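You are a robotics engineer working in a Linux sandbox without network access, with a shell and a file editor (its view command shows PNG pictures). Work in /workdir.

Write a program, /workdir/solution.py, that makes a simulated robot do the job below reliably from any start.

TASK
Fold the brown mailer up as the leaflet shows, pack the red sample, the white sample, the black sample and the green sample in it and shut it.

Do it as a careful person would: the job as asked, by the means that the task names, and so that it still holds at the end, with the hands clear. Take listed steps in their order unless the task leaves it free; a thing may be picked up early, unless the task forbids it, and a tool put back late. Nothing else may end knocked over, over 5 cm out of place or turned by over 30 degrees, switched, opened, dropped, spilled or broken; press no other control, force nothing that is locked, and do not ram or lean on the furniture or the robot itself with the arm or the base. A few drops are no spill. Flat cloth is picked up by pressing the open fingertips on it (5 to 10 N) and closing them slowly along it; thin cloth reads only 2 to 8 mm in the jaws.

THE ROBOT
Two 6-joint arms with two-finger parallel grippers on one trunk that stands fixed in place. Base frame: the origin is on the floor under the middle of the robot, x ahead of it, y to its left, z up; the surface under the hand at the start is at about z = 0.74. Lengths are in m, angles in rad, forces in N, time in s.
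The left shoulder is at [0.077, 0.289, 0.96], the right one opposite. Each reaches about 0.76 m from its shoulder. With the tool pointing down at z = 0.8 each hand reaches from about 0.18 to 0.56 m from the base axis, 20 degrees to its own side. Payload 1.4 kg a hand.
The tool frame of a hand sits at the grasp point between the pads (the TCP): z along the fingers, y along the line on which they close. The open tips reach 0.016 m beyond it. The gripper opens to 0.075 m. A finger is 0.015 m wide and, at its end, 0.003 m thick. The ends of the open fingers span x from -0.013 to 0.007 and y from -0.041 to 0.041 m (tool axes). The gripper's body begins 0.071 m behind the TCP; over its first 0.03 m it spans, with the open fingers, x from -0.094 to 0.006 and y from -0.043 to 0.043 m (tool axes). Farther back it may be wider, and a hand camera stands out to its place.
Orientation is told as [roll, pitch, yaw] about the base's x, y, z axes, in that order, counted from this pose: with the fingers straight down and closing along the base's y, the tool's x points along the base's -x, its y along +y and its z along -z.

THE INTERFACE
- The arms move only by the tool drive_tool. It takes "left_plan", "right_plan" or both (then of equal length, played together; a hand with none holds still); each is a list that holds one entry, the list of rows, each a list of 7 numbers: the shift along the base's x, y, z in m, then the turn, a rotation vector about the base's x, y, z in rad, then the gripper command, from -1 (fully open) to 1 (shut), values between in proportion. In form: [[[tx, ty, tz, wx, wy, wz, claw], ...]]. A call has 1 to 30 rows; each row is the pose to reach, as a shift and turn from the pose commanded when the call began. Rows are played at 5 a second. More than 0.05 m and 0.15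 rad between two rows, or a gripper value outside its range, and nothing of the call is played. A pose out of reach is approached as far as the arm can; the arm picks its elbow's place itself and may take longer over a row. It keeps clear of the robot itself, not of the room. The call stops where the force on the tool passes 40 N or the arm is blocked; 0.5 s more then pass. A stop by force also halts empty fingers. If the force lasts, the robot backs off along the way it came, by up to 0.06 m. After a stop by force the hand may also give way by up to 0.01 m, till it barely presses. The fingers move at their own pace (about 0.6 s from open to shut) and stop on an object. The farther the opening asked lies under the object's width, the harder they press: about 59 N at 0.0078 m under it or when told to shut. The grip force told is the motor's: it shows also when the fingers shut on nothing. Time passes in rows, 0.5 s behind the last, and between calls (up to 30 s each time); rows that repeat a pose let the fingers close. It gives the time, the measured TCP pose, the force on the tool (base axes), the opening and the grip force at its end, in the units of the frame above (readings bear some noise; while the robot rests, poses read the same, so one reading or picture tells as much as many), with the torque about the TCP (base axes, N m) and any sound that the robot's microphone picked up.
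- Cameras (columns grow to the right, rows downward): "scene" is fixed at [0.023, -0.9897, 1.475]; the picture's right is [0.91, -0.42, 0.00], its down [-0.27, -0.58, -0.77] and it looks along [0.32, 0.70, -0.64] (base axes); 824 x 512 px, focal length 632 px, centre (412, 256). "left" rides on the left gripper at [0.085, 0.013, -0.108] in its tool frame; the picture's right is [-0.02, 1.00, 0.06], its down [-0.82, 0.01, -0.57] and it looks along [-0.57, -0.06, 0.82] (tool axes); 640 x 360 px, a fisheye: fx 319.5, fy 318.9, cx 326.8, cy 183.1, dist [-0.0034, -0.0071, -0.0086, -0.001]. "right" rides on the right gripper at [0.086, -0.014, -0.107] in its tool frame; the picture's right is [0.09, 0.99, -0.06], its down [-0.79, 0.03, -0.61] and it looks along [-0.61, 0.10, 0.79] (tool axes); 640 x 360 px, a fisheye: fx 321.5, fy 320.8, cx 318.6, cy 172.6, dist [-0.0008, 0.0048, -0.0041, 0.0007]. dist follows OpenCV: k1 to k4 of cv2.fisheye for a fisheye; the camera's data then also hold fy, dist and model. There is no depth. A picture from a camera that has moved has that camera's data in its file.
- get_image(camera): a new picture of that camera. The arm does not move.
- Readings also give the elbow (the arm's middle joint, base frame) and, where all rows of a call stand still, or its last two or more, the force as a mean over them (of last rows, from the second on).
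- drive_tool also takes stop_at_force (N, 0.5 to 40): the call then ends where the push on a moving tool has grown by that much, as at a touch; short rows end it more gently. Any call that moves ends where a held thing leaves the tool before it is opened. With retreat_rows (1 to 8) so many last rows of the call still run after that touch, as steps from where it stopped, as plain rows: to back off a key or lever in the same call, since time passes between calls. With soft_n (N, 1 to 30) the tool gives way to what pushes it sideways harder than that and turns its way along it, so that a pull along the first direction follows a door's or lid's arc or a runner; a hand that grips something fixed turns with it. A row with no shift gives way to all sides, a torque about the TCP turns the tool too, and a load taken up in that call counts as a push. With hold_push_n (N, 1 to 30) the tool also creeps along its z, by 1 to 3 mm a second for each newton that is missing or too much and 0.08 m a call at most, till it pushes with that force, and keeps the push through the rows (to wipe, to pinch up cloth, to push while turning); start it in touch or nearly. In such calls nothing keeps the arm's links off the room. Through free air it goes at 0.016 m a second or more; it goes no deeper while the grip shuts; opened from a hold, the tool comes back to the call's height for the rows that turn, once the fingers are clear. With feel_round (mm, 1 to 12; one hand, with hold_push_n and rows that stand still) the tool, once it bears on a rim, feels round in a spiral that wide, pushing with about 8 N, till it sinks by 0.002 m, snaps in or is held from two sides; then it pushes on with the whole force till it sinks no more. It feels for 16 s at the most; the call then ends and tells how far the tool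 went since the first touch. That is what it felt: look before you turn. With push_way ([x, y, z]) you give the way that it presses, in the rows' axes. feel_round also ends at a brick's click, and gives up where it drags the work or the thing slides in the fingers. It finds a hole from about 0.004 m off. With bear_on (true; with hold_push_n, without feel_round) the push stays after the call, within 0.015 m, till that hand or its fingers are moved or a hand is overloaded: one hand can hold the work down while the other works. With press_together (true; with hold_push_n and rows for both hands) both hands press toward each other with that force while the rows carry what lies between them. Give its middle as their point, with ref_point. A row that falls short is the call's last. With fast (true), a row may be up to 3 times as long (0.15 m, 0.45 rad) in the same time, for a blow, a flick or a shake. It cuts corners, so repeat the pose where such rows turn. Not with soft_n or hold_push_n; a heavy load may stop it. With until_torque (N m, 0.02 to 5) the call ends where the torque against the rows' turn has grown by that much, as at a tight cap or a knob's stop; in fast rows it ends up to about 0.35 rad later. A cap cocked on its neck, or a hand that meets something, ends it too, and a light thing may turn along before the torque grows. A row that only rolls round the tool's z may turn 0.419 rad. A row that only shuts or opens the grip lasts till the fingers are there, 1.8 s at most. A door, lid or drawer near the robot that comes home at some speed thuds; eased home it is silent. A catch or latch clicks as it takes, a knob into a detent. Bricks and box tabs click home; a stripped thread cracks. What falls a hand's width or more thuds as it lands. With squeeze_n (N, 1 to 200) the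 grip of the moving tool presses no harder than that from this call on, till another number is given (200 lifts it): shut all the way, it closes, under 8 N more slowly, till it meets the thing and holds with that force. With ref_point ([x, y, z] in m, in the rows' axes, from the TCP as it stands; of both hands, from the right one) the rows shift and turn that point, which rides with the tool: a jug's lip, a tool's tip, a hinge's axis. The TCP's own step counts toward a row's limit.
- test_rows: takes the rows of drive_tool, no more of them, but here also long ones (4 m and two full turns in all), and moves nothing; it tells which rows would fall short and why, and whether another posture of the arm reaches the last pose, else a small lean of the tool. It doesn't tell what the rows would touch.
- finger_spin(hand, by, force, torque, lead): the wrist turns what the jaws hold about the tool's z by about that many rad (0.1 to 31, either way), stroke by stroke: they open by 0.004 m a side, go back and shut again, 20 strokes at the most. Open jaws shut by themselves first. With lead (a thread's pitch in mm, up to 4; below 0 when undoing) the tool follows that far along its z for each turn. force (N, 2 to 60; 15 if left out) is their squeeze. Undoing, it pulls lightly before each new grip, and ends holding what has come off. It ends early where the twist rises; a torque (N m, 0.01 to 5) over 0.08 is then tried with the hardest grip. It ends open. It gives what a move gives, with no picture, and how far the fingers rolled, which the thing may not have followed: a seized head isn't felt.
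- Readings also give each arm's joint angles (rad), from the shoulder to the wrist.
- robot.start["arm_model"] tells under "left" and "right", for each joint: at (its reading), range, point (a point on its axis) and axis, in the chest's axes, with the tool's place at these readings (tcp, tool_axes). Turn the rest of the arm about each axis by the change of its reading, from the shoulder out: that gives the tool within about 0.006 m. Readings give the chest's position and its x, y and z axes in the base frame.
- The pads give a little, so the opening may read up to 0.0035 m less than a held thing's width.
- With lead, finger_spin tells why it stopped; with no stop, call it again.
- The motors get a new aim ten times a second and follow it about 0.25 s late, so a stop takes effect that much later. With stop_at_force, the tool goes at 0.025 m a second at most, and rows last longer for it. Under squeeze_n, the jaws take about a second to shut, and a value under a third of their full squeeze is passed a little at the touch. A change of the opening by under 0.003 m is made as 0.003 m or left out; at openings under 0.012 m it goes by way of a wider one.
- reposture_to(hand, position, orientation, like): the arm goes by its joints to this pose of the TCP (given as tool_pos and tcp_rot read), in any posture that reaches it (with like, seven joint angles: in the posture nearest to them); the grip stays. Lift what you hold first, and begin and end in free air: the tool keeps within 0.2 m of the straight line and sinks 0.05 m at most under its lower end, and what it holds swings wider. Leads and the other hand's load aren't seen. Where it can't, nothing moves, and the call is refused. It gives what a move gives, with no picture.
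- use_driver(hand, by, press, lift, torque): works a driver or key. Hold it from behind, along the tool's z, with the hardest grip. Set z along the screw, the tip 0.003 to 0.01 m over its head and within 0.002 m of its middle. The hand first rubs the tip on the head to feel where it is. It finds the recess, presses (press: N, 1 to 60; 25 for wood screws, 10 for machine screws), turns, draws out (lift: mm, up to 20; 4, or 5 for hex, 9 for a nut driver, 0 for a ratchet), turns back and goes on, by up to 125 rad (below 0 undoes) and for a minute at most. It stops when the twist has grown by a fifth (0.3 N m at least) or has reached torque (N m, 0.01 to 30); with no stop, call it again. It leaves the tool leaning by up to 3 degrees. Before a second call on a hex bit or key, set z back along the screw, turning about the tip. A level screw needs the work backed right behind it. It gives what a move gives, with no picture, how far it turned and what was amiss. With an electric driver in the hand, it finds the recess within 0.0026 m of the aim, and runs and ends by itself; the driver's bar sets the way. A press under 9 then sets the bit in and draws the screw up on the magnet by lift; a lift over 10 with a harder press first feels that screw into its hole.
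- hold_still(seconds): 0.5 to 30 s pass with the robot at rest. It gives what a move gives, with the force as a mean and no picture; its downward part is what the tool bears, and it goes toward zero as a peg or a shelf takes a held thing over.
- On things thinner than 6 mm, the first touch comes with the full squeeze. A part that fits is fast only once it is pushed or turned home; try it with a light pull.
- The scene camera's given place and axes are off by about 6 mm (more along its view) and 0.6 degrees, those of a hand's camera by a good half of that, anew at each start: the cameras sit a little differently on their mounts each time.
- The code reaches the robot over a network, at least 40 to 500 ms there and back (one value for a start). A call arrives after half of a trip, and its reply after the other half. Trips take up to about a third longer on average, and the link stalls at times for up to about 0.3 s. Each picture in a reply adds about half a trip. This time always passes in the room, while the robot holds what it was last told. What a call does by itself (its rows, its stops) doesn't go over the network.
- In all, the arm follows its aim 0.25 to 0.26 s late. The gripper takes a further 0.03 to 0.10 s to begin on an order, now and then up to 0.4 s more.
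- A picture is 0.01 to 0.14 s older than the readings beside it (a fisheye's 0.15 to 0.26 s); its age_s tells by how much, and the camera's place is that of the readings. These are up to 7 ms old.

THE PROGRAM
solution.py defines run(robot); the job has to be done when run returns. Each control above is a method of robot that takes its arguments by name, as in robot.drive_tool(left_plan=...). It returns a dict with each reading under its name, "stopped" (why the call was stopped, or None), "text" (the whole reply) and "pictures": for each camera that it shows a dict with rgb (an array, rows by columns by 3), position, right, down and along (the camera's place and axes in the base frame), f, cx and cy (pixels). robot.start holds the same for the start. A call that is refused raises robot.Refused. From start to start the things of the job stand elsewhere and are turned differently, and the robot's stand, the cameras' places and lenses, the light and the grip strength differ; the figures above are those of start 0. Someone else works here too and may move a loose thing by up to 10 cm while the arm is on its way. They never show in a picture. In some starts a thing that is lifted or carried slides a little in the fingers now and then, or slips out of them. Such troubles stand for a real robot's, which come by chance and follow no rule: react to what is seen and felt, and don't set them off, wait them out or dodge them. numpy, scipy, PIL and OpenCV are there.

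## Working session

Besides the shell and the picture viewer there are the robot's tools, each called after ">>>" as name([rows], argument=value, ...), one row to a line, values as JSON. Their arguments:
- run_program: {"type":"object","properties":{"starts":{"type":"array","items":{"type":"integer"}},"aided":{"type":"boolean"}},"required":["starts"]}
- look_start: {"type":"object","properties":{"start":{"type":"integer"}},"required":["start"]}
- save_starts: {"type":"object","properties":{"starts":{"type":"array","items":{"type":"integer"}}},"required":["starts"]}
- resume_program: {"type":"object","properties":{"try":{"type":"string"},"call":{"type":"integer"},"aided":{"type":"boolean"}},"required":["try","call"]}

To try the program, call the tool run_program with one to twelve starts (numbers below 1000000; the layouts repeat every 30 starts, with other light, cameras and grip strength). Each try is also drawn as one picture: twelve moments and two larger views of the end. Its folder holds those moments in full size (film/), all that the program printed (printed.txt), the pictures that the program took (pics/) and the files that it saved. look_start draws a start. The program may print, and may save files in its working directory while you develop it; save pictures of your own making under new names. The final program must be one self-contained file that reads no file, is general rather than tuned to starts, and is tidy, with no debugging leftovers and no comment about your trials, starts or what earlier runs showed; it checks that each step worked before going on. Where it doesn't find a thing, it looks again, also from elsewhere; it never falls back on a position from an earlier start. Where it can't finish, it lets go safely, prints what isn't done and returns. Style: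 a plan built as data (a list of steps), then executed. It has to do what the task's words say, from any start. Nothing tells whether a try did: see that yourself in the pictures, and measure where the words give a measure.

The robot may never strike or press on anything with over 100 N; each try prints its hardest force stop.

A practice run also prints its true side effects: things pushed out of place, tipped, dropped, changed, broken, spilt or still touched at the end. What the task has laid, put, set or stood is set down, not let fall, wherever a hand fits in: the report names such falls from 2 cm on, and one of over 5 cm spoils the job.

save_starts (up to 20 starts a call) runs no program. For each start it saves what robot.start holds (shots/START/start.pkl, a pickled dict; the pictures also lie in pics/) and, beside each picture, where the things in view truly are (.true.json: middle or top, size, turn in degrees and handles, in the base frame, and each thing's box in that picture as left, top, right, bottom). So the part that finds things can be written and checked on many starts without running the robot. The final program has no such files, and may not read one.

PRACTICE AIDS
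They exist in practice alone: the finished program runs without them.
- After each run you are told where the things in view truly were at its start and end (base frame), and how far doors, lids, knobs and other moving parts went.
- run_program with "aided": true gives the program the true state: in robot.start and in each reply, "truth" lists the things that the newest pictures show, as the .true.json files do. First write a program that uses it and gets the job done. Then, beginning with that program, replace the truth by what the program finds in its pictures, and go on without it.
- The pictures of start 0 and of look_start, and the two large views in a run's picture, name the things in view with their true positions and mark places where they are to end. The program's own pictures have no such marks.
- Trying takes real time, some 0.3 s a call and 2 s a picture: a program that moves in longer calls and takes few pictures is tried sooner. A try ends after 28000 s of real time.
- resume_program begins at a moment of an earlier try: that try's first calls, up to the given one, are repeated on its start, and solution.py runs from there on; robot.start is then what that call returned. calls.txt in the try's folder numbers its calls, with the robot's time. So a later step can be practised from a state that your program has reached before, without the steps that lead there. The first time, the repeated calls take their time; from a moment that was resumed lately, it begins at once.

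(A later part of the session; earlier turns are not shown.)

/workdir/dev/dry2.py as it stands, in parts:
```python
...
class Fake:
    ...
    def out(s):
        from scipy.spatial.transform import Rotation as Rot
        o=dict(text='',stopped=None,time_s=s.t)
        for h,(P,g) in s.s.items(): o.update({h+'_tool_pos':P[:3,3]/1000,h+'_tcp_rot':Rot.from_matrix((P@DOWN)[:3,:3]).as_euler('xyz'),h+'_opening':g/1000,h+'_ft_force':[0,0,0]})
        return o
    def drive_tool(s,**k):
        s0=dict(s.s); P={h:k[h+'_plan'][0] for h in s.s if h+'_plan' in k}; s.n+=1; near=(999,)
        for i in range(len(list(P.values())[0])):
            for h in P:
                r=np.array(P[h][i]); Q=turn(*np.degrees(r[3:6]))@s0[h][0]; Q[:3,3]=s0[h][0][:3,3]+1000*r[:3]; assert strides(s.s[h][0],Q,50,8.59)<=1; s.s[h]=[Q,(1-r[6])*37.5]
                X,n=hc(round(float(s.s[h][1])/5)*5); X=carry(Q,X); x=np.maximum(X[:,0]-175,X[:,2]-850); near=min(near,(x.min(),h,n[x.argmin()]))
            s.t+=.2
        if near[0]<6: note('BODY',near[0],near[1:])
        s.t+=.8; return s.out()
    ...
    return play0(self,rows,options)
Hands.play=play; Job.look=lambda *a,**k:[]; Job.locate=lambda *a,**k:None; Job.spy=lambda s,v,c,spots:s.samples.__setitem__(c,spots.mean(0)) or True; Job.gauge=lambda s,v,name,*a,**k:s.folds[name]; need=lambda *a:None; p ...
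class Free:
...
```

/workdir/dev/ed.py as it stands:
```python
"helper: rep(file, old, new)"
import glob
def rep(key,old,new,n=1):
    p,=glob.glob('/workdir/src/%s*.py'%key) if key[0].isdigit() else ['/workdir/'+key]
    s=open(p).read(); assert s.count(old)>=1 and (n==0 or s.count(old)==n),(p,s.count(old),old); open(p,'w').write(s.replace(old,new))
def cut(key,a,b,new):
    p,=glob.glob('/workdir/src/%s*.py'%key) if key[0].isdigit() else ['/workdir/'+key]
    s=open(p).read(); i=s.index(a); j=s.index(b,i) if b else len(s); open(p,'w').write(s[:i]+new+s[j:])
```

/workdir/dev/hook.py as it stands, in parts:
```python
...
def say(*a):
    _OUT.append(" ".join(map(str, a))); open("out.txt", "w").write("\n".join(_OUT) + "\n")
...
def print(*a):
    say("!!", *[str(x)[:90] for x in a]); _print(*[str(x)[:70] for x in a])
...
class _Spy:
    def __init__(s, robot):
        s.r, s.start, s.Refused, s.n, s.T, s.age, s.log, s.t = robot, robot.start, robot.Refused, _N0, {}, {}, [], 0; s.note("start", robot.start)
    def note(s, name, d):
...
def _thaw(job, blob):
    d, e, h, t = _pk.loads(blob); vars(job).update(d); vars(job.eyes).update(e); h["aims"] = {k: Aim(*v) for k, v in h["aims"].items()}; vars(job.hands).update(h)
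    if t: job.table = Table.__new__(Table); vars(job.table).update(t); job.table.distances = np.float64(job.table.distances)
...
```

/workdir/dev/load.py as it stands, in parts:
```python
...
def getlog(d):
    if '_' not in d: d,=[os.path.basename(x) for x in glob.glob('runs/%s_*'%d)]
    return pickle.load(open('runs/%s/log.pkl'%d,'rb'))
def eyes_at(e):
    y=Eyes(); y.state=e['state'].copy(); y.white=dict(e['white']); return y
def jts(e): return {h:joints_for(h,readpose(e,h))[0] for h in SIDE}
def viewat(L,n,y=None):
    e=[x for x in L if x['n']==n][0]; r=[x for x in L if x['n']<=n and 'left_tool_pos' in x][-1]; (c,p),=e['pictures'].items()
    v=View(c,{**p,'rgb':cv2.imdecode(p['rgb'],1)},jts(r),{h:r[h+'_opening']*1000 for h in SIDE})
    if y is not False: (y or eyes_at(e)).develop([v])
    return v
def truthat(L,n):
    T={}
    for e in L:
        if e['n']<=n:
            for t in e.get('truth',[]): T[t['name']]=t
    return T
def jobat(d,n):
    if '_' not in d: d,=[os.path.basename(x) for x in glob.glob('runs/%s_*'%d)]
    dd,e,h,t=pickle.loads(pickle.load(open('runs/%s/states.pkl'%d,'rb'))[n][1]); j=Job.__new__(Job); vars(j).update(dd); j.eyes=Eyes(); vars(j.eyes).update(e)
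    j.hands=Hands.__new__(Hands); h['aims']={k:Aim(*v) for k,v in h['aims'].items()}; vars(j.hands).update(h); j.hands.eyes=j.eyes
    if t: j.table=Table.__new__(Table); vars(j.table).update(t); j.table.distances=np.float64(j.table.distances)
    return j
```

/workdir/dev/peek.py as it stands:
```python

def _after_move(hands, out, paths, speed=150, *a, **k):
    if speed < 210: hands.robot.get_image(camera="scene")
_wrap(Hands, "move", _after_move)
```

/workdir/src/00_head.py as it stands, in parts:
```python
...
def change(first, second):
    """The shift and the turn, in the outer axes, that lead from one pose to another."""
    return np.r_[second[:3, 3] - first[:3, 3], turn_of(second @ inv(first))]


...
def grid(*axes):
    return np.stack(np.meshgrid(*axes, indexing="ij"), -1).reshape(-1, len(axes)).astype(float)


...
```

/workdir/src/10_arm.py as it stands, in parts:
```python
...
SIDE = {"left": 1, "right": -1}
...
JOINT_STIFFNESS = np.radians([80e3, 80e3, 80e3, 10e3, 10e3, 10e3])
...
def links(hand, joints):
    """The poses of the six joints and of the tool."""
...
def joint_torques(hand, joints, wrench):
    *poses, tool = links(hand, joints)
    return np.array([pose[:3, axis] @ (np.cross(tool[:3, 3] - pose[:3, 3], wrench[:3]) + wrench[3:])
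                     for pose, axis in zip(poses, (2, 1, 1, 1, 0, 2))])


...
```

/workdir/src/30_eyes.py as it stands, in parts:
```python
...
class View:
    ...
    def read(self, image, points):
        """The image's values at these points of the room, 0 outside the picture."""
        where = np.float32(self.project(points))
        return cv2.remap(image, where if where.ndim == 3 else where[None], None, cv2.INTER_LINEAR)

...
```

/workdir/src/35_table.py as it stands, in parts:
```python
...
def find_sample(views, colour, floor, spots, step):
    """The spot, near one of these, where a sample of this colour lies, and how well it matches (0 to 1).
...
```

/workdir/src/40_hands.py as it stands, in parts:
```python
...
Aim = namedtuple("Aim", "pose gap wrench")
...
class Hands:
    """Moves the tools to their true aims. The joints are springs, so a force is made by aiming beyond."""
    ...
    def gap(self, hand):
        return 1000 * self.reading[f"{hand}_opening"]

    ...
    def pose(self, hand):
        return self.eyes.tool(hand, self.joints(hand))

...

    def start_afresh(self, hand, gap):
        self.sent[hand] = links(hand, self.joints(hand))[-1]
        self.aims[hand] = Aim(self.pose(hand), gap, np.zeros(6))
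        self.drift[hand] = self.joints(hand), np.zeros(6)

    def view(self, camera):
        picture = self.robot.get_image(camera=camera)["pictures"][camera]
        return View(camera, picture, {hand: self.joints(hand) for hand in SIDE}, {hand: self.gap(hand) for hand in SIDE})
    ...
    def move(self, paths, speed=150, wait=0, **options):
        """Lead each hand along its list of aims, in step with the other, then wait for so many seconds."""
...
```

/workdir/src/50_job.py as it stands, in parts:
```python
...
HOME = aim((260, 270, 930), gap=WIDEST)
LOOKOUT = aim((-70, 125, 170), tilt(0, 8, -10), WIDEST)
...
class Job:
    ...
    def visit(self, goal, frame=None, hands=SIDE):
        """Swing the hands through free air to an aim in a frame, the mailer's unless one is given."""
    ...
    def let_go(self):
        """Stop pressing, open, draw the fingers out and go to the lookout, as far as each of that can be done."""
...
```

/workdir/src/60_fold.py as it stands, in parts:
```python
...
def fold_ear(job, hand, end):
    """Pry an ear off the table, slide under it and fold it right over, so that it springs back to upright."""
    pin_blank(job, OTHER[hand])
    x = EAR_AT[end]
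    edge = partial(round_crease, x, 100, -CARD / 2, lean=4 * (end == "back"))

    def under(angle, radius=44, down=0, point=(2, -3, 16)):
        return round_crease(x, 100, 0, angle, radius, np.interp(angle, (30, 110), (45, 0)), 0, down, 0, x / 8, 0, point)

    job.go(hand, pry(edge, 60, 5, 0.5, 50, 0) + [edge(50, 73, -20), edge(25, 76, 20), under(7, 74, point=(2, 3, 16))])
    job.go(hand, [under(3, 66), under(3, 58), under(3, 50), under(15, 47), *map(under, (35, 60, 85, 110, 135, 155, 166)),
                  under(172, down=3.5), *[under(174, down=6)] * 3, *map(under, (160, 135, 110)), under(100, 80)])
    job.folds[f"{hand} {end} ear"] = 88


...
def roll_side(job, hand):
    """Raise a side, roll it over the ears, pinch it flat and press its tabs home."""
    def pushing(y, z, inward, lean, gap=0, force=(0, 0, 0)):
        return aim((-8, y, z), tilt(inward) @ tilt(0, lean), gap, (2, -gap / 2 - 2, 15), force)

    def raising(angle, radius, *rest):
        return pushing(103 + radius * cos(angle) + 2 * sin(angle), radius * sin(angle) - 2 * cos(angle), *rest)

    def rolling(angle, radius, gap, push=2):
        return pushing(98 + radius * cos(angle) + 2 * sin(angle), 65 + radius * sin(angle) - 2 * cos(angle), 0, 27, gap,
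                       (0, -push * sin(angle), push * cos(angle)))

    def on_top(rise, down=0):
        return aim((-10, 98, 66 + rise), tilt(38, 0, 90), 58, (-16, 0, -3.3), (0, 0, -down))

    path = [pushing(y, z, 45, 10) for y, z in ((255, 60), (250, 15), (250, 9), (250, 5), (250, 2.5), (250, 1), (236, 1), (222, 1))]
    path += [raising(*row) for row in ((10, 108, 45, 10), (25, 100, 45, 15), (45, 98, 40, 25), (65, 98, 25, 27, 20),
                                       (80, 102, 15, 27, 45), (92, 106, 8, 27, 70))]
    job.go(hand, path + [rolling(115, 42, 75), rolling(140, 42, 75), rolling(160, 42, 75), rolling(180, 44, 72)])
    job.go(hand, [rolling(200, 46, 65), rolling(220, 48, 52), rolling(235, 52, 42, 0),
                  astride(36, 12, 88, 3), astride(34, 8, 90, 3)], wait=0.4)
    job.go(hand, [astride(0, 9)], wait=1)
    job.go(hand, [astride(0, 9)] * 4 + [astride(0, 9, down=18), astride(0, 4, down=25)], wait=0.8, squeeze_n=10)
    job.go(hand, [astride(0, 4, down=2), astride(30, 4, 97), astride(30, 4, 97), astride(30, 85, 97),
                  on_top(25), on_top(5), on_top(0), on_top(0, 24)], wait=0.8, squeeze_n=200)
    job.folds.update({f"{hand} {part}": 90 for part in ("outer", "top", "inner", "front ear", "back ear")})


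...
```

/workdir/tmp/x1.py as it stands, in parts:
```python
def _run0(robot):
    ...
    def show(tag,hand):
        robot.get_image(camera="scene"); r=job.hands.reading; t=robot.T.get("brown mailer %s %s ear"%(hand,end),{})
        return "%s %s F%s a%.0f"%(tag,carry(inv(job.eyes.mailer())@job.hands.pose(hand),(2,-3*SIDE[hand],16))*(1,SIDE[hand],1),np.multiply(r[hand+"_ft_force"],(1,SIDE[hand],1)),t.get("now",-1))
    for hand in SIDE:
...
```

View /workdir/tmp/a.png

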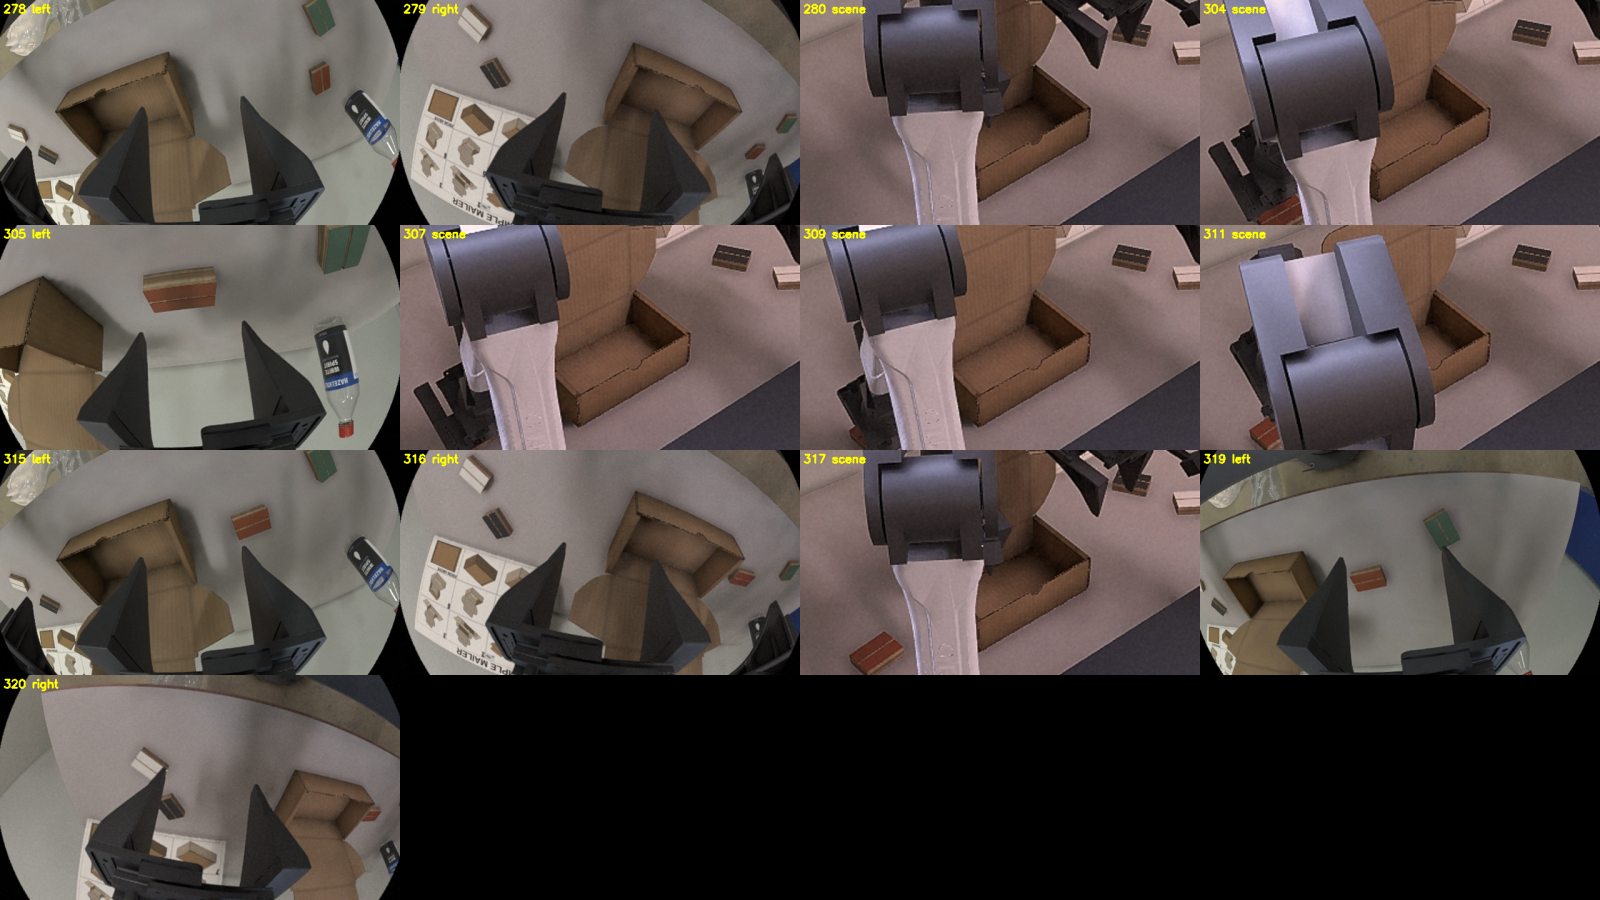

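```bash
cd /workdir && dev/tr 055_start7 281 309 w | cut -c1-110; dev/tr 055_start7 323 378 w | grep -v "visit\|let_go" | cut -c1-110; python - <<'E'
exec(open('dev/load.py').read())
L=getlog('055_start7')
for e in L:
    if e['n']>281 and list(e['pictures'])==['left'] and e['where']=='look':
        v=viewat(L,e['n']); y=eyes_at(e); t=truthat(L,e['n'])['red sample']; t=np.r_[np.multiply(t['centre'][:2],1000),t['yaw']]
        s,m=find_sample([v],'red',y.table,t+grid((-12,0,12),(-12,0,12),[0]),(6,6,18)); print(e['n'],t,s-t,'%.2f'%m,y.spot,v.pose[:3,3])
print(y.state[:24].reshape(4,6))
E
```

```text
281 visit L 252,277,180 g73 R 257,-280,172 g73  |
282 move_samp L 450,383,57 g73  |
285 take L 451,381,2 g73  |
287 take L 452,380,2 g42  | red(457,381,754,14,0)
289 move_samp L 384,215,28 g42  | red(385,222,781,90,1) B89
291 put L 385,215,1 g42 F-1,0,4 R 257,-280,172 g73  | red(385,222,754,90,1)
293 put L 387,213,56 g75  |
296 move_samp L 252,276,179 g75  |
298 visit L 316,125,167 g75 R 320,-137,158 g73  |
302 visit L 252,277,180 g75 R 257,-279,172 g73  |
303 pack L 369,229,55 g75  |
306 take L 388,221,17 g75 F-3,1,8  | red(404,216,758,97,7)
308 take L 371,227,2 g0  | red(408,218,754,98,0)

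327 pack L 388,224,55 g75  |
330 take L 409,216,17 g75 F-2,2,9  | red(427,211,754,102,0)
332 take L 393,221,2 g0  | red(430,215,754,103,0)
347 move_samp L 419,218,57 g75 F-4,1,1  |
350 take L 420,219,2 g75  |
352 take L 421,219,1 g62  | red(429,221,754,103,0)
354 move_samp L 384,214,27 g62  | red(392,215,779,90,0)
356 put L 385,214,1 g62  | red(394,215,754,89,0)
358 put L 384,214,56 g75  |
361 move_samp L 253,275,181 g75  |
368 pack L 377,221,56 g75  |
371 take L 395,213,17 g75 F-4,1,11  | red(412,208,757,93,7)
373 take L 378,220,2 g0  | red(415,211,754,94,0)
284 [458. 375.  16.] [ 0.8  0.2 -1.8] 0.90 [393.9  -4.9   0.1] [347.8 361.3 897.8]
295 [385. 222.  90.] [-0.  -0.8  0.7] 0.91 [393.9  -4.9   0.1] [381.7 108.9 897.2]
299 [385. 222.  90.] [ 0.3 -3.   0. ] 0.73 [393.9  -4.9   0.1] [ 227.   144.1 1020.8]
305 [385. 222.  90.] [-2.4  0.  -0.1] 0.73 [394.   -4.9   0.1] [235.9 231.6 848.3]
315 [408. 218.  98.] [-1.3 -4.1 -0.6] 0.72 [394.   -4.9   0.1] [ 225.6  144.5 1019.5]
319 [408. 218.  98.] [-4.   0.5  0.6] 0.60 [393.9  -4.9   0.1] [ 177.3  282.1 1045. ]
323 [408. 218.  98.] [-1.  -3.4  0. ] 0.71 [393.9  -4.9   0.1] [ 225.8  143.5 1019.6]
329 [408. 218.  98.] [-2.2  0.   0.1] 0.77 [393.9  -4.9   0.1] [255.1 215.5 847.6]
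339 [430. 215. 103.] [-0.8 -3.7  0.9] 0.68 [393.9  -4.9   0.1] [ 226.4  145.3 1020. ]
343 [430. 215. 103.] [-4.1  0.   0.6] 0.56 [393.9  -4.9   0.1] [ 177.4  281.5 1043.8]
349 [430. 215. 103.] [-0.6 -0.5  0.8] 0.90 [393.9  -4.9   0.1] [345.2 207.  921.8]
360 [394. 215.  89.] [-1.7 -0.7  0. ] 0.94 [393.9  -4.9   0.1] [309.2 221.3 920.6]
364 [394. 215.  89.] [-1.  -3.3  0.8] 0.73 [393.9  -4.9   0.1] [ 226.7  143.  1021. ]
370 [394. 215.  89.] [-2.9  0.3 -0.1] 0.79 [393.9  -4.9   0.1] [243.7 228.  848.4]
[[-0.3  0.4  0.2  1.1 -0.4  0.1]
 [-0.5  0.2  0.3  0.1  0.1 -0.2]
 [ 5.4  0.  -0.2  0.2 -0.6 -0.1]
 [ 0.4 -5.7  2.2  0.2 -0.1  0.1]]
```

```bash
cd /workdir && python - <<'E'
exec(open('dev/load.py').read())
L=getlog('055_start7'); S=pickle.load(open('runs/055_start7/states.pkl','rb'))
for n in sorted(S)[1:]:
    j=jobat('055_start7',n); e=[x for x in L if x['n']<=n and 'left_tool_pos' in x][-1]; o=[]
    for h in SIDE:
        q=jts(e)[h]; w=-np.r_[e[h+'_ft_force'],np.multiply(e[h+'_moment'],1000)]
        o+=[change(j.hands.sent[h],links(h,q+joint_torques(h,q,w)/JOINT_STIFFNESS)[-1]),'%.0f'%norm(w[:3])]
    print(n,*o)
for e in L:
    if e['n']==269: print(e['text'])
E
```

```text
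19 [21.8 -7.7 -0.  -2.1 -4.8 -0.5] 4 [ 4.2  4.7 -0.6  1.3 -1.2  0.1] 1
53 [-8.2  0.2 -1.6 -0.3  2.7 -0.1] 2 [-3.9 -1.5  1.1 -0.2  1.4  0.1] 1
123 [ 12.  -11.9   2.3  -3.4  -2.7   0.6] 3 [ 4.6  3.8 -1.9  0.8 -0.6  0.2] 1
141 [-2.9  2.7  0.2 -0.   0.7 -0. ] 1 [ 0.9  0.3 -1.   0.3 -0.2 -0.1] 0
154 [-1.7 -5.1 -1.4 -1.1  0.4  0.5] 1 [ 6.5  3.1  0.3  0.3 -1.5 -0.3] 25
162 [-1.7 -2.9 -0.1 -0.9  0.5  0.1] 1 [10.8  3.  -0.5  0.2 -2.5 -0.4] 25
169 [-4.3  0.5 -3.1  0.1  1.3  0.1] 1 [ 8.1  4.3  1.7  0.7 -1.8 -0.2] 24
184 [-2.6  4.8  0.1  0.8  0.6  0.3] 24 [-0.2 -0.9 -3.9 -0.2  0.4 -0. ] 0
192 [-13.6   1.9  -0.5   0.3   2.7   0. ] 25 [-9.9 -1.9 -2.5 -0.6  2.8  0.4] 2
199 [ 2.2  1.8 -1.6  0.1 -0.5  0.4] 25 [ 1.4  0.8 -1.4  0.4 -0.2 -0.1] 1
280 [-13.3   9.8  -6.9   2.1   3.8  -0.5] 1 [ -6.9 -10.8 -16.8   0.1  -2.5  -1.7] 1
378 [-5.1  1.7 -1.6 -0.2  0.7 -0.6] 2 [ 6.2  0.1 -7.2  2.8 -6.6 -2.5] 3
time_s: 427.1
left_tool_pos: [0.38, 0.0897, 0.7679]
left_tcp_rot: [-0.047, -0.452, 0.025]
left_ft_force: [1.4, -2.0, 0.3]
left_mean force: [-5.15, -1.78, 25.59]
left_moment: [0.06, 0.03, -0.04]
left_opening: 0.0092
left_grip_force: 11.3
left_joint angles: [0.616, 0.518, 0.0, 2.114, 0.112, 1.794, 0.583]
left_elbow: [0.1829, 0.213, 1.1888]
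right_tool_pos: [0.3891, -0.0845, 0.8351]
right_tcp_rot: [-0.068, 0.768, -1.616]
right_ft_force: [1.7, 0.8, -0.2]
right_mean force: [-2.39, -0.46, 25.47]
right_moment: [0.06, -0.02, 0.01]
right_opening: 0.0578
right_grip_force: 0.0
right_joint angles: [0.201, 0.56, 0.0, 2.084, 0.356, 0.812, 1.847]
right_elbow: [0.2171, -0.2681, 1.1838]
left joints allow a turn about the tool's z of: [2.793, -1.396]
chest position: [-0.0001, -0.0, 0.96]
chest axes: [[1.0, 0.0, 0.0], [0.0, 1.0, 0.0], [0.0, 0.0, 1.0]]
heard: click, click
stops so far: 1, the hardest at 40 N
stopped in row 11 (left hand): the force on the tool passed its limit at 40 N (the readings are from after the stop); the commanded pose is now the measured one
```

```bash
cd /workdir && cat > tmp/x2.py <<'E'
def _run0(robot):
    job=Job(robot); H=job.hands
    for hand in SIDE:
        r=H.reading
        try:
            t=r["time_s"]; p0=np.array(r[hand+"_tool_pos"])
            H.reading=robot.reposture_to(hand=hand,position=list(r[hand+"_tool_pos"]),orientation=list(r[hand+"_tcp_rot"]),like=list(r[hand+"_joint angles"]))
            say(hand,H.reading["time_s"]-t,1000*(H.reading[hand+"_tool_pos"]-p0),H.reading["text"].split("chest axes")[1][55:])
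        except robot.Refused as e: say("refused",e)
        new,H.reading=H.reading,r; H.start_afresh(hand,H.gap(hand)); H.reading=new
    job.let_go()
    for g,f in ((LOOKOUT,None),(HOME,np.eye(4))):
        job.visit(g,f); say(*[change(H.aims[h].pose,H.pose(h)) for h in SIDE])
    for hand in SIDE:
        r=H.reading; t=r["time_s"]; p0=np.array(r[hand+"_tool_pos"])
        H.reading=robot.reposture_to(hand=hand,position=list(p0+(0.02,0,0)),orientation=list(r[hand+"_tcp_rot"]),like=list(r[hand+"_joint angles"]))
        say(hand,H.reading["time_s"]-t,1000*(H.reading[hand+"_tool_pos"]-p0))
E
dev/build from=055_start7:280 tmp/x2.py
```

```text
resume runs/055_start7 280 step 12
```

>>> resume_program(try="055_start7", call=269, aided=true)

```text
start 7: the program ran to its end; ended at 444 s after 9 calls; force stops 1, the hardest at 40 N; side effects: none; picture: runs/056_start7/film.png
truly, at the start (base frame, m): brown mailer middle [0.419, -0.027, 0.746], turned 30.0 degrees; red sample middle [0.522, 0.307, 0.754], turned 15.0 degrees; brown mailer inside top [0.417, -0.024, 0.748], turned 30.0 degrees; white sample middle [0.377, -0.329, 0.754], turned -123.0 degrees; black sample middle [0.479, -0.343, 0.754], turned 32.0 degrees; green sample middle [0.321, 0.362, 0.754], turned 27.0 degrees; brown mailer lid middle [0.325, 0.137, 0.746], turned to -0.0 degrees (shut 90.0, open 0.0); brown mailer back wall middle [0.371, 0.056, 0.746], turned to -0.0 degrees (shut 90.0, open 0.0); brown mailer left lid wing middle [0.224, 0.081, 0.746], turned to 0.0 degrees (shut 90.0, open 0.0); brown mailer tuck flap middle [0.28, 0.216, 0.746], turned to -0.0 degrees (shut 90.0, open 0.0); brown mailer left back ear middle [0.261, -0.009, 0.746], turned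 to 0.0 degrees (shut 90.0, open 0.0); brown mailer right lid wing middle [0.424, 0.196, 0.746], turned to 0.0 degrees (shut 90.0, open 0.0); brown mailer right back ear middle [0.484, 0.119, 0.746], turned to 0.0 degrees (shut 90.0, open 0.0); brown mailer left outer wall middle [0.302, -0.094, 0.746], turned to 0.0 degrees (shut 90.0, open 0.0); brown mailer left wall top middle [0.272, -0.112, 0.746], turned to 0.0 degrees (shut 90.0, open 0.0); brown mailer right outer wall middle [0.536, 0.04, 0.746], turned to 0.0 degrees (shut 90.0, open 0.0)
truly, at the end (base frame, m): brown mailer middle [0.396, -0.003, 0.746], turned -90.0 degrees; red sample middle [0.458, 0.375, 0.754], turned 16.0 degrees; brown mailer inside top [0.4, -0.003, 0.748], turned -90.0 degrees; white sample middle [0.372, -0.387, 0.754], turned -124.0 degrees; black sample middle [0.479, -0.343, 0.754], turned 32.0 degrees; green sample middle [0.321, 0.362, 0.754], turned 27.0 degrees; brown mailer right wall top middle [0.396, -0.103, 0.809], turned to 93.0 degrees (shut 90.0, open 0.0); brown mailer right lid wing middle [0.464, -0.118, 0.873], turned to -1.4 degrees (shut 90.0, open 0.0); brown mailer left wall top middle [0.396, 0.097, 0.81], turned to 82.0 degrees (shut 90.0, open 0.0); brown mailer right front ear middle [0.361, -0.103, 0.777], turned to 89.6 degrees (shut 90.0, open 0.0); brown mailer left lid wing middle [0.463, 0.113, 0.873], turned to 0.1 degrees (shut 90.0, open 0.0); brown mailer left front ear middle [0.361, 0.097, 0.777], turned to 89.6 degrees (shut 90.0, open 0.0); brown mailer right outer wall middle [0.396, -0.106, 0.778], turned to 89.6 degrees (shut 90.0, open 0.0); brown mailer left outer wall middle [0.396, 0.101, 0.778], turned to 89.6 degrees (shut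 90.0, open 0.0); brown mailer right inner wall middle [0.396, -0.099, 0.778], turned to 86.3 degrees (shut 90.0, open 0.0); brown mailer left inner wall middle [0.396, 0.094, 0.779], turned to 97.2 degrees (shut 90.0, open 0.0)
truly, parts that move: brown mailer lid turns from 90 (shut) to 0 (open) degrees: -0 at the start, -1.4 to -0 on the way, -0.9 at the end; brown mailer back wall turns from 90 (shut) to 0 (open) degrees: -0 at the start, -0 to 87.3 on the way, 87.3 at the end; brown mailer left lid wing turns from 90 (shut) to 0 (open) degrees: 0 at the start, 0 to 0.1 on the way, 0.1 at the end; brown mailer tuck flap turns from 90 (shut) to 0 (open) degrees: -0 at the start, -0 to -0 on the way, 0 at the end; brown mailer left back ear turns from 90 (shut) to 0 (open) degrees: 0 at the start, 0 to 91 on the way, 89.6 at the end; brown mailer right lid wing turns from 90 (shut) to 0 (open) degrees: 0 at the start, -1.4 to 0.1 on the way, -1.4 at the end; brown mailer right back ear turns from 90 (shut) to 0 (open) degrees: 0 at the start, 0 to 90.5 on the way, 89.6 at the end; brown mailer left outer wall turns from 90 (shut) to 0 (open) degrees: 0 at the start, 0 to 90.4 on the way, 89.6 at the end
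```

```bash
cd /workdir && dev/o
```

```text
10:39
== runs/056_start7
   #280 heard: click, click
   #280 stopped in row 11 (left hand): the force on the tool passed its limit at 40 N (t
left 0.8999999999999773 [0.2 0.2 0.4] tops so far: 1, the hardest at 40 N
right 0.8000000000000114 [-1.2  0.2  0.1] tops so far: 1, the hardest at 40 N
[ 0.6  1.3  1.9 -0.1 -0.1  0.2] [-0.5  1.4  0.1  0.  -0.   0.3]
[-0.2  0.6 -0.5  0.  -0.   0. ] [-0.6 -1.1  0.2 -0.   0.1 -0.1]
left 0.8999999999999773 [19.4 -0.5 -0.4]
right 0.8999999999999773 [18.3  0.   0.1]
real 11s cpu 1s
```

```bash
cd /workdir && python - <<'E'
exec(open('dev/ed.py').read())
rep('40','''    def start_afresh(self, hand, gap):
''','''    def start_afresh(self, hand, gap):
        """Command the pose that the hand has, so that the pose from which the next rows count is known."""
        with suppress(self.robot.Refused):
            self.robot.reposture_to(hand=hand, position=list(self.reading[f"{hand}_tool_pos"]),
                                    orientation=list(self.reading[f"{hand}_tcp_rot"]),
                                    like=list(self.reading[f"{hand}_joint angles"]))
''')
rep('60','((255, 60), (250, 15), (250, 9), (250, 5), (250, 2.5), (250, 1), (236, 1), (222, 1))','((255, 60), (250, 18), (248, 10), (244, 7), (232, 7), (220, 8))')
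rep('60','under(3, 66), under(3, 58), under(3, 50), under(15, 47)','under(5, 66), under(6, 58), under(8, 50), under(17, 47)')
rep('dev/hook.py','''h["aims"] = {k: Aim(*v) for k, v in h["aims"].items()}; vars(job.hands).update(h)''','''job.hands.move({k: [Aim(*v)] for k, v in h["aims"].items()})''')
rep('dev/hook.py','s.note("start", robot.start)','s.note("start", {**robot.start, "text": ""})')
rep('dev/dry2.py','    def drive_tool(s,**k):','    def reposture_to(s,**k): pass\n    def drive_tool(s,**k):')
rep('dev/dry2.py','Hands.play=play;','Hands.play=play; Hands.shortfall=lambda *a:np.zeros(3);')
E
python dev/dry2.py 390,0,0 steps=3-10; dev/build from=055_start7:280 dev/peek.py
```

```text
resume runs/055_start7 280 step 12Traceback (most recent call last):
  File "/workdir/dev/dry2.py", line 52, in <module>
    W.clear(); f=Fake(); j=Job(f); j.eyes.state[-4:]=*map(float,spot.split(',')),742; j.eyes.fit=lambda *a,**k:1; j.table=Free(); j.route=[j.eyes.spot]; j.berth=j.eyes.spot
                           ~~~^^^
  File "/workdir/src/50_job.py", line 19, in __init__
    self.hands = Hands(robot, self.eyes)
                 ~~~~~^^^^^^^^^^^^^^^^^^
  File "/workdir/src/40_hands.py", line 50, in __init__
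    self.start_afresh(hand, self.gap(hand))
    ~~~~~~~~~~~~~~~~~^^^^^^^^^^^^^^^^^^^^^^
  File "/workdir/src/40_hands.py", line 71, in start_afresh
    like=list(self.reading[f"{hand}_joint angles"]))
              ~~~~~~~~~~~~^^^^^^^^^^^^^^^^^^^^^^^^
KeyError: 'left_joint angles'
```

>>> resume_program(try="055_start7", call=280, aided=true)

```text
start 7: the program ran to its end; ended at 768 s after 236 calls; force stops 1, the hardest at 40 N; side effects: sample box right roll is still touched; sample box hangs over the edge; picture: runs/057_start7/film.png
truly, at the start (base frame, m): brown mailer middle [0.419, -0.027, 0.746], turned 30.0 degrees; red sample middle [0.522, 0.307, 0.754], turned 15.0 degrees; brown mailer inside top [0.417, -0.024, 0.748], turned 30.0 degrees; white sample middle [0.377, -0.329, 0.754], turned -123.0 degrees; black sample middle [0.479, -0.343, 0.754], turned 32.0 degrees; green sample middle [0.321, 0.362, 0.754], turned 27.0 degrees; brown mailer lid middle [0.325, 0.137, 0.746], turned to -0.0 degrees (shut 90.0, open 0.0); brown mailer back wall middle [0.371, 0.056, 0.746], turned to -0.0 degrees (shut 90.0, open 0.0); brown mailer left lid wing middle [0.224, 0.081, 0.746], turned to 0.0 degrees (shut 90.0, open 0.0); brown mailer tuck flap middle [0.28, 0.216, 0.746], turned to -0.0 degrees (shut 90.0, open 0.0); brown mailer left back ear middle [0.261, -0.009, 0.746], turned to 0.0 degrees (shut 90.0, open 0.0); brown mailer right lid wing middle [0.424, 0.196, 0.746], turned to 0.0 degrees (shut 90.0, open 0.0); brown mailer right back ear middle [0.484, 0.119, 0.746], turned to 0.0 degrees (shut 90.0, open 0.0); brown mailer left outer wall middle [0.302, -0.094, 0.746], turned to 0.0 degrees (shut 90.0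, open 0.0); brown mailer left wall top middle [0.272, -0.112, 0.746], turned to 0.0 degrees (shut 90.0, open 0.0); brown mailer right outer wall middle [0.536, 0.04, 0.746], turned to 0.0 degrees (shut 90.0, open 0.0)
truly, at the end (base frame, m): brown mailer middle [0.249, 0.053, 0.753], turned -104.0 degrees; red sample middle [0.271, 0.081, 0.769], turned 78.0 degrees; brown mailer inside top [0.253, 0.052, 0.755], turned -104.0 degrees; white sample middle [0.254, -0.001, 0.765], turned 79.0 degrees; black sample middle [0.203, 0.003, 0.752], turned 79.0 degrees; green sample middle [0.221, 0.092, 0.756], turned 78.0 degrees; brown mailer left lid wing middle [0.304, 0.149, 0.898], turned to -1.7 degrees (shut 90.0, open 0.0); brown mailer right lid wing middle [0.246, -0.074, 0.883], turned to 1.3 degrees (shut 90.0, open 0.0); brown mailer lid middle [0.275, 0.037, 0.889], turned to 1.1 degrees (shut 90.0, open 0.0); brown mailer tuck flap middle [0.25, 0.038, 0.976], turned to 0.4 degrees (shut 90.0, open 0.0); brown mailer left wall top middle [0.258, 0.15, 0.82], turned to 93.2 degrees (shut 90.0, open 0.0); brown mailer left inner wall middle [0.265, 0.146, 0.789], turned to 86.2 degrees (shut 90.0, open 0.0); brown mailer left outer wall middle [0.267, 0.153, 0.79], turned to 89.6 degrees (shut 90.0, open 0.0); brown mailer back wall middle [0.301, 0.037, 0.799], turned to 90.7 degrees (shut 90.0, open 0.0); brown mailer left front ear middle [0.233, 0.159, 0.78], turned to 89.6 degrees (shut 90.0, open 0.0); brown mailer right wall top middle [0.209, -0.044, 0.807], turned to 93.0 degrees (shut 90.0, open 0.0)
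truly, parts that move: brown mailer lid turns from 90 (shut) to 0 (open) degrees: -0 at the start, -6.1 to 1.9 on the way, 1.1 at the end; brown mailer back wall turns from 90 (shut) to 0 (open) degrees: -0 at the start, -0 to 91.2 on the way, 90.7 at the end; brown mailer left lid wing turns from 90 (shut) to 0 (open) degrees: 0 at the start, -6.3 to 5.6 on the way, -1.7 at the end; brown mailer tuck flap turns from 90 (shut) to 0 (open) degrees: -0 at the start, -0 to 0.4 on the way, 0.4 at the end; brown mailer left back ear turns from 90 (shut) to 0 (open) degrees: 0 at the start, 0 to 89.7 on the way, 89.6 at the end; brown mailer right lid wing turns from 90 (shut) to 0 (open) degrees: 0 at the start, -1.4 to 1.9 on the way, 1.3 at the end; brown mailer right back ear turns from 90 (shut) to 0 (open) degrees: 0 at the start, 0 to 90 on the way, 89.6 at the end; brown mailer left outer wall turns from 90 (shut) to 0 (open) degrees: 0 at the start, 0 to 90.1 on the way, 89.6 at the end
fold the wings and the flap: the right wing was not folded over
fold the wings and the flap: the right wing was not folded over
fold the wings and the flap: the right wing was not folded over
Not done: fold the wings and the flap; shut the lid
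```

```bash
cd /workdir && dev/o
```

```text
10:55
== runs/057_start7
#327 503s 12 pack the red sample | [391   2  -2 747] err[-0.8 -1.7  0.4  0.7] lO90 lT93 lI86 rfe90 rO90 rT93 rI86
#370 561s 13 pack the white sample | [389  -4   0 747] err[-1.  -1.1 -0.4  0.7] lbe90
#413 616s 14 pack the black sample | [388  -6   0 747] err[-1.5 -1.2 -0.5  0.7]
#456 669s 15 pack the green sample | [386  -3   0 747] err[-1.1 -1.5 -0.4  0.7] rbe90
!! fold the wings and the flap: the right wing was not folded over
!! fold the wings and the flap: the right wing was not folded over
!! fold the wings and the flap: the right wing was not folded over
#516 768s 16 fold the wings and the f | [386  -3   0 747] err[136.9 -56.5  13.6  -6.3] F90 B91
!! Not done: fold the wings and the flap; shut the lid
real 395s cpu 7s
```

```bash
cd /workdir && sed -i "s/h+'_ft_force':\[0,0,0\]/h+'_ft_force':[0,0,0],h+'_joint angles':[]/" dev/dry2.py; dev/tr 057 308 327; dev/tr 057 355 366;dev/tr 057 398 409; dev/tr 057 441 480; dev/pics 057 454-468 raw; cat dev/e9.py; sed -n 1,30p dev/lid.py
```

```text
310 take L -14,219,4 g75  |
312 take L -14,219,4 g62  | red(390,214,754,91,0)
314 pack L 5,217,85 g62  | red(408,212,834,90,0)
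316 pack L 21,45,49 g62  | red(425,40,799,90,1)
318 put L 19,45,7 g62 F-3,2,4  | M(394,1,746,0,0) red(423,41,757,90,1)
320 put L 22,44,48 g69  | M(392,4,746,-2,0)
322 pack L 6,42,114 g69  |
324 visit L -70,126,170 g75 R -70,-123,171 g73  |

355 take R -12,-213,3 g62  | whi(384,-209,754,87,0)
357 pack R 4,-217,85 g62  | whi(400,-213,835,88,0)
359 pack R 20,-45,48 g62  | whi(419,-41,798,88,0)
361 put R 20,-44,7 g62  | M(391,0,746,-1,0) whi(420,-40,757,88,0)
363 put R 22,-44,49 g69  | M(390,-3,746,0,0) red(421,38,757,90,0) whi(420,-42,757,89,0)
365 pack R 5,-41,114 g69  |

398 take R -5,-216,4 g62  |
400 pack R -38,-215,86 g62  | bla(353,-218,836,90,0)
402 pack R -21,-44,48 g62  | bla(368,-45,798,90,1)
404 put R -22,-45,7 g62 F-1,1,4  | bla(367,-46,757,90,0)
406 put R -20,-44,48 g69  | M(389,-5,746,1,0) red(419,37,757,90,0) whi(419,-44,757,90,0) bla(367,-48,757,91,0)
408 pack R -36,-42,114 g69  |

441 take L -6,220,3 g62  |
443 pack L -39,216,85 g62  | gre(350,210,835,90,0)
445 pack L -21,44,49 g62  | gre(367,39,800,90,1)
447 put L -23,45,7 g62  | gre(367,40,757,90,1)
449 put L -21,44,49 g69  | M(387,-2,746,0,0) red(419,39,757,89,0) whi(417,-42,757,89,0) bla(365,-46,757,90,0) gre(366,42,757,89,0)
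451 pack L -37,42,114 g69  |
453 visit L -70,126,172 g75 R -70,-123,170 g75  |
457 crease_li L 62,69,117 g61 R 121,-185,133 g75  |
459 crease_li L 62,70,116 g33  | M(384,1,747,-3,0) red(418,40,757,86,0) whi(413,-40,757,86,0) bla(360,-42,757,87,0) gre(367,46,757,86,0) lW-6 LID-5
461 crease_li L 62,72,111 g33 F-4,-1,4  |
463 fold_wing L 62,70,112 g33 R 120,-132,130 g75  |
465 fold_wing R 66,-117,129 g75  | M(367,13,748,-13,1) red(408,47,758,77,1) whi(388,-32,759,77,1) bla(336,-24,759,78,1) gre(358,61,758,76,1) lW2
467 fold_wing R 54,-57,133 g23  | M(361,19,749,-16,1) red(404,50,758,73,1) whi(380,-27,760,73,1) bla(328,-17,760,74,1) gre(355,67,758,73,1)
469 fold_wing R 64,-55,132 g0  |
471 fold_wing L 63,71,111 g33 F1,0,6 R 53,-125,131 g75  | M(358,22,749,-19,1) red(402,51,758,71,1) whi(375,-25,760,71,1) bla(324,-12,760,72,1) gre(354,70,758,71,1) lW6
473 let_go L 63,112,131 g54 R 54,-167,148 g75  | M(363,18,746,-15,0) red(405,49,757,75,0) whi(383,-29,757,75,0) bla(331,-19,757,75,0) gre(356,65,757,75,0) lW0 LID-1
475 visit L -64,119,172 g75  | M(267,45,757,-24,15) red(297,67,776,67,15) whi(264,-9,767,69,15) bla(215,5,755,69,15) gre(252,87,764,67,15) lW-5 LID2
476 visit R -71,-124,169 g75  |
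477 crease_li L 62,70,117 g60 R 121,-184,133 g75  | M(265,46,757,-23,15) red(295,69,775,68,15) gre(249,88,763,68,15)
479 crease_li L 62,70,117 g0  |
def main(b):
    b.snap(0,F=90,B=90,LID=0,**{s+k:90 for s in 'LR' for k in ('FE','BE','O','T','I')})
    b.go(left=[LW(0,190,100,58,60),hold(60,y=160),hold(60)],right=[LW(0,200,110,58,75),wing(0,95,18,75)],hold=1)
    b.go(left=[hold(0)],hold=3); b.go(left=hold(0,-6),tag='hold')
    dowing(b,'right')
    b.go(right=leave(wing)+[LW(10,170,120,60,60),flapgrip(0,60,35,130),flapgrip(0,60),flapgrip(0,60),flapgrip(0)],hold=3,tag='grip')
    b.go(left=hold(0,-6,T=.2),right=[flapgrip(w,T=.2) for w in (15,35,55,75,84)],hold=15,tag='turn')
    b.go(left=hold(0,-6),right=[flapgrip(65,T=.1),flapgrip(44)],tag='back')
    w=flapgrip(44); w[3][:]=LW(0,52,124,55,0,fwd=44,F=(0,0,-6))[3]
    b.go(right=w,left=[hold(),hold(40),hold(40),hold(40,y=170)],tag='swap')
    dowing(b,'left')
    b.go(left=leave(wing)+[rim(25,0,40),rim(8),rim(3),rim(0),rim(0,-20)],tag='rim')
    b.go(right=[flapgrip(44),flapgrip(44,50),flapgrip(44,50),flapgrip(44,50,40,130),W(20,150,260,20,15,20,g=60),tuck(0,44,60,8,o=25)],tag='rel'); b.snap(0,TK=44,LW=94,RW=94)
    b.go(right=[tuck(0,44,60,0),tuck(4,70,60,0,MT=.1,ML=.08),tuck(8,95,56,0,MT=.18,ML=.13),tuck(14,106,46,0,MT=.2,ML=.17)],tag='14',v=.05,squeeze_n=10); b.pic('left')
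    b.go(right=[tuck(25,110,40,0,MT=.1,ML=.18),tuck(35,112,38,0,ML=.2)],tag='35',v=.05); b.pic('left')
    b.go(right=[tuck(46,112,38,11,ML=.2),tuck(58,112,38,23,ML=.2)],tag='58',v=.05); b.pic('left')
    b.go(right=[tuck(70,112,38,34,ML=.22)],tag='70',v=.05); b.pic('left')
    b.go(right=[fork(74,88,50,24),fork(82,88,52,8)],tag='82',v=.05)
    b.go(right=[fork(90,88,52,0),fork(90,88,52,0,f=10)],left=[rim(0),rim(20,0,30)],hold=40,tag='90',v=.05); b.pic('left')
    b.go(right=[fork(90,88,52,0,f=0),fork(90,88,52,0,-80,0)],hold=3,tag='off'); b.pic('left')
def LW(n,y,u,t,g,a=0,front=0,F=(0,0,0),fwd=0,T=(0,0,0)):
    "pose in the lid's frame: n in front of it, u along it; lid at a"
    Q=Ry(-rad(a)); p=np.array([64,0,63.2])+Q@[-n,y,u]
    return W(*p,R=Q@Ry(-rad(fwd))@Rx(-rad(t))@Rz(rad(90))@R0,g=g,pt=(2,front*(g/2+1.5),15),F=F,T=T)
def hold(g=0,Fz=0,y=72,T=0,a=0): return LW(0,y,55,65,g,a,F=(0,0,Fz),T=(0,T,0))
def wing(w,r,o,g,f=0): return LW(r*sn(w)-o*cs(w),92+r*cs(w)+o*sn(w),68,65,g,0,1,(-f*cs(w),-f*sn(w),0))
def flap(w,r,o,g,f=0): return LW(r*sn(w)-o*cs(w),50,124.3+r*cs(w)+o*sn(w),28,g,0,1,(-f*cs(w),0,-f*sn(w)))
def flapgrip(w,g=0,e=28,y=52,T=0,a=0): return LW(e*sn(w),y,124.3+e*cs(w),55,g,a,fwd=w,T=(0,-T,0))
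def close(P,f): return [P(70,44,3,70,f),P(90,44,3,60,f),P(105,42,3,50,f),P(120,42,3,40,f/2),P(135,42,3,33),P(150,40,3,23)]
def leave(P): return [P(150,40,3,26),P(120,42,3,46),P(95,42,3,60),P(60,60,3,75)]
def dowing(b,h):
    b.go(**{h:[wing(0,85,18,75),wing(0,44,18,75)]}); b.go(**{h:[wing(0,44,3,75),wing(10,44,3,75,2.5),wing(30,44,3,75,2.5),wing(50,44,3,75,2.5)]},tag='50',v=.06)
    b.go(**{h:close(wing,3)},tag='150',v=.06); b.go(**{h:wing(180,35,1.5,0)},hold=3,tag="pinch")
def rim(up,Fz=0,out=0): return W(-28,101+out,64.5+up,55,spin=90,g=50,pt=(-2,0,16),F=(0,0,Fz))
def fork(a,u,g,lean,n=-2,f=2.2,y=0):
    Q=Ry(-rad(a)); p=np.array([64,0,63.2])+Q@[-n,y,u]
    return W(*p,R=Ry(-rad(lean))@Rx(-rad(26))@Rz(rad(-90))@R0,g=g,pt=(2,g/2+.5,15.5),F=Q@[-f,0,0])
def tuck(a,w,g,lean,o=2,r=36,MT=0,ML=0):
    "front fingertip on the flap"
    Q=Ry(-rad(a)); Z=Ry(-rad(a+w)); p=np.array([64,0,63.2])+Q@[0,0,124.3]+Z@[o,0,r]
    fn=MT*1000/r; ft=(ML*1000-fn*(r+124.3*cs(w)))/(124.3*sn(w))
    return W(*p,R=Ry(-rad(lean))@Rx(-rad(26))@Rz(rad(-90))@R0,g=g,pt=(4,-g/2-1,16),F=Z@[-fn,0,ft])
```

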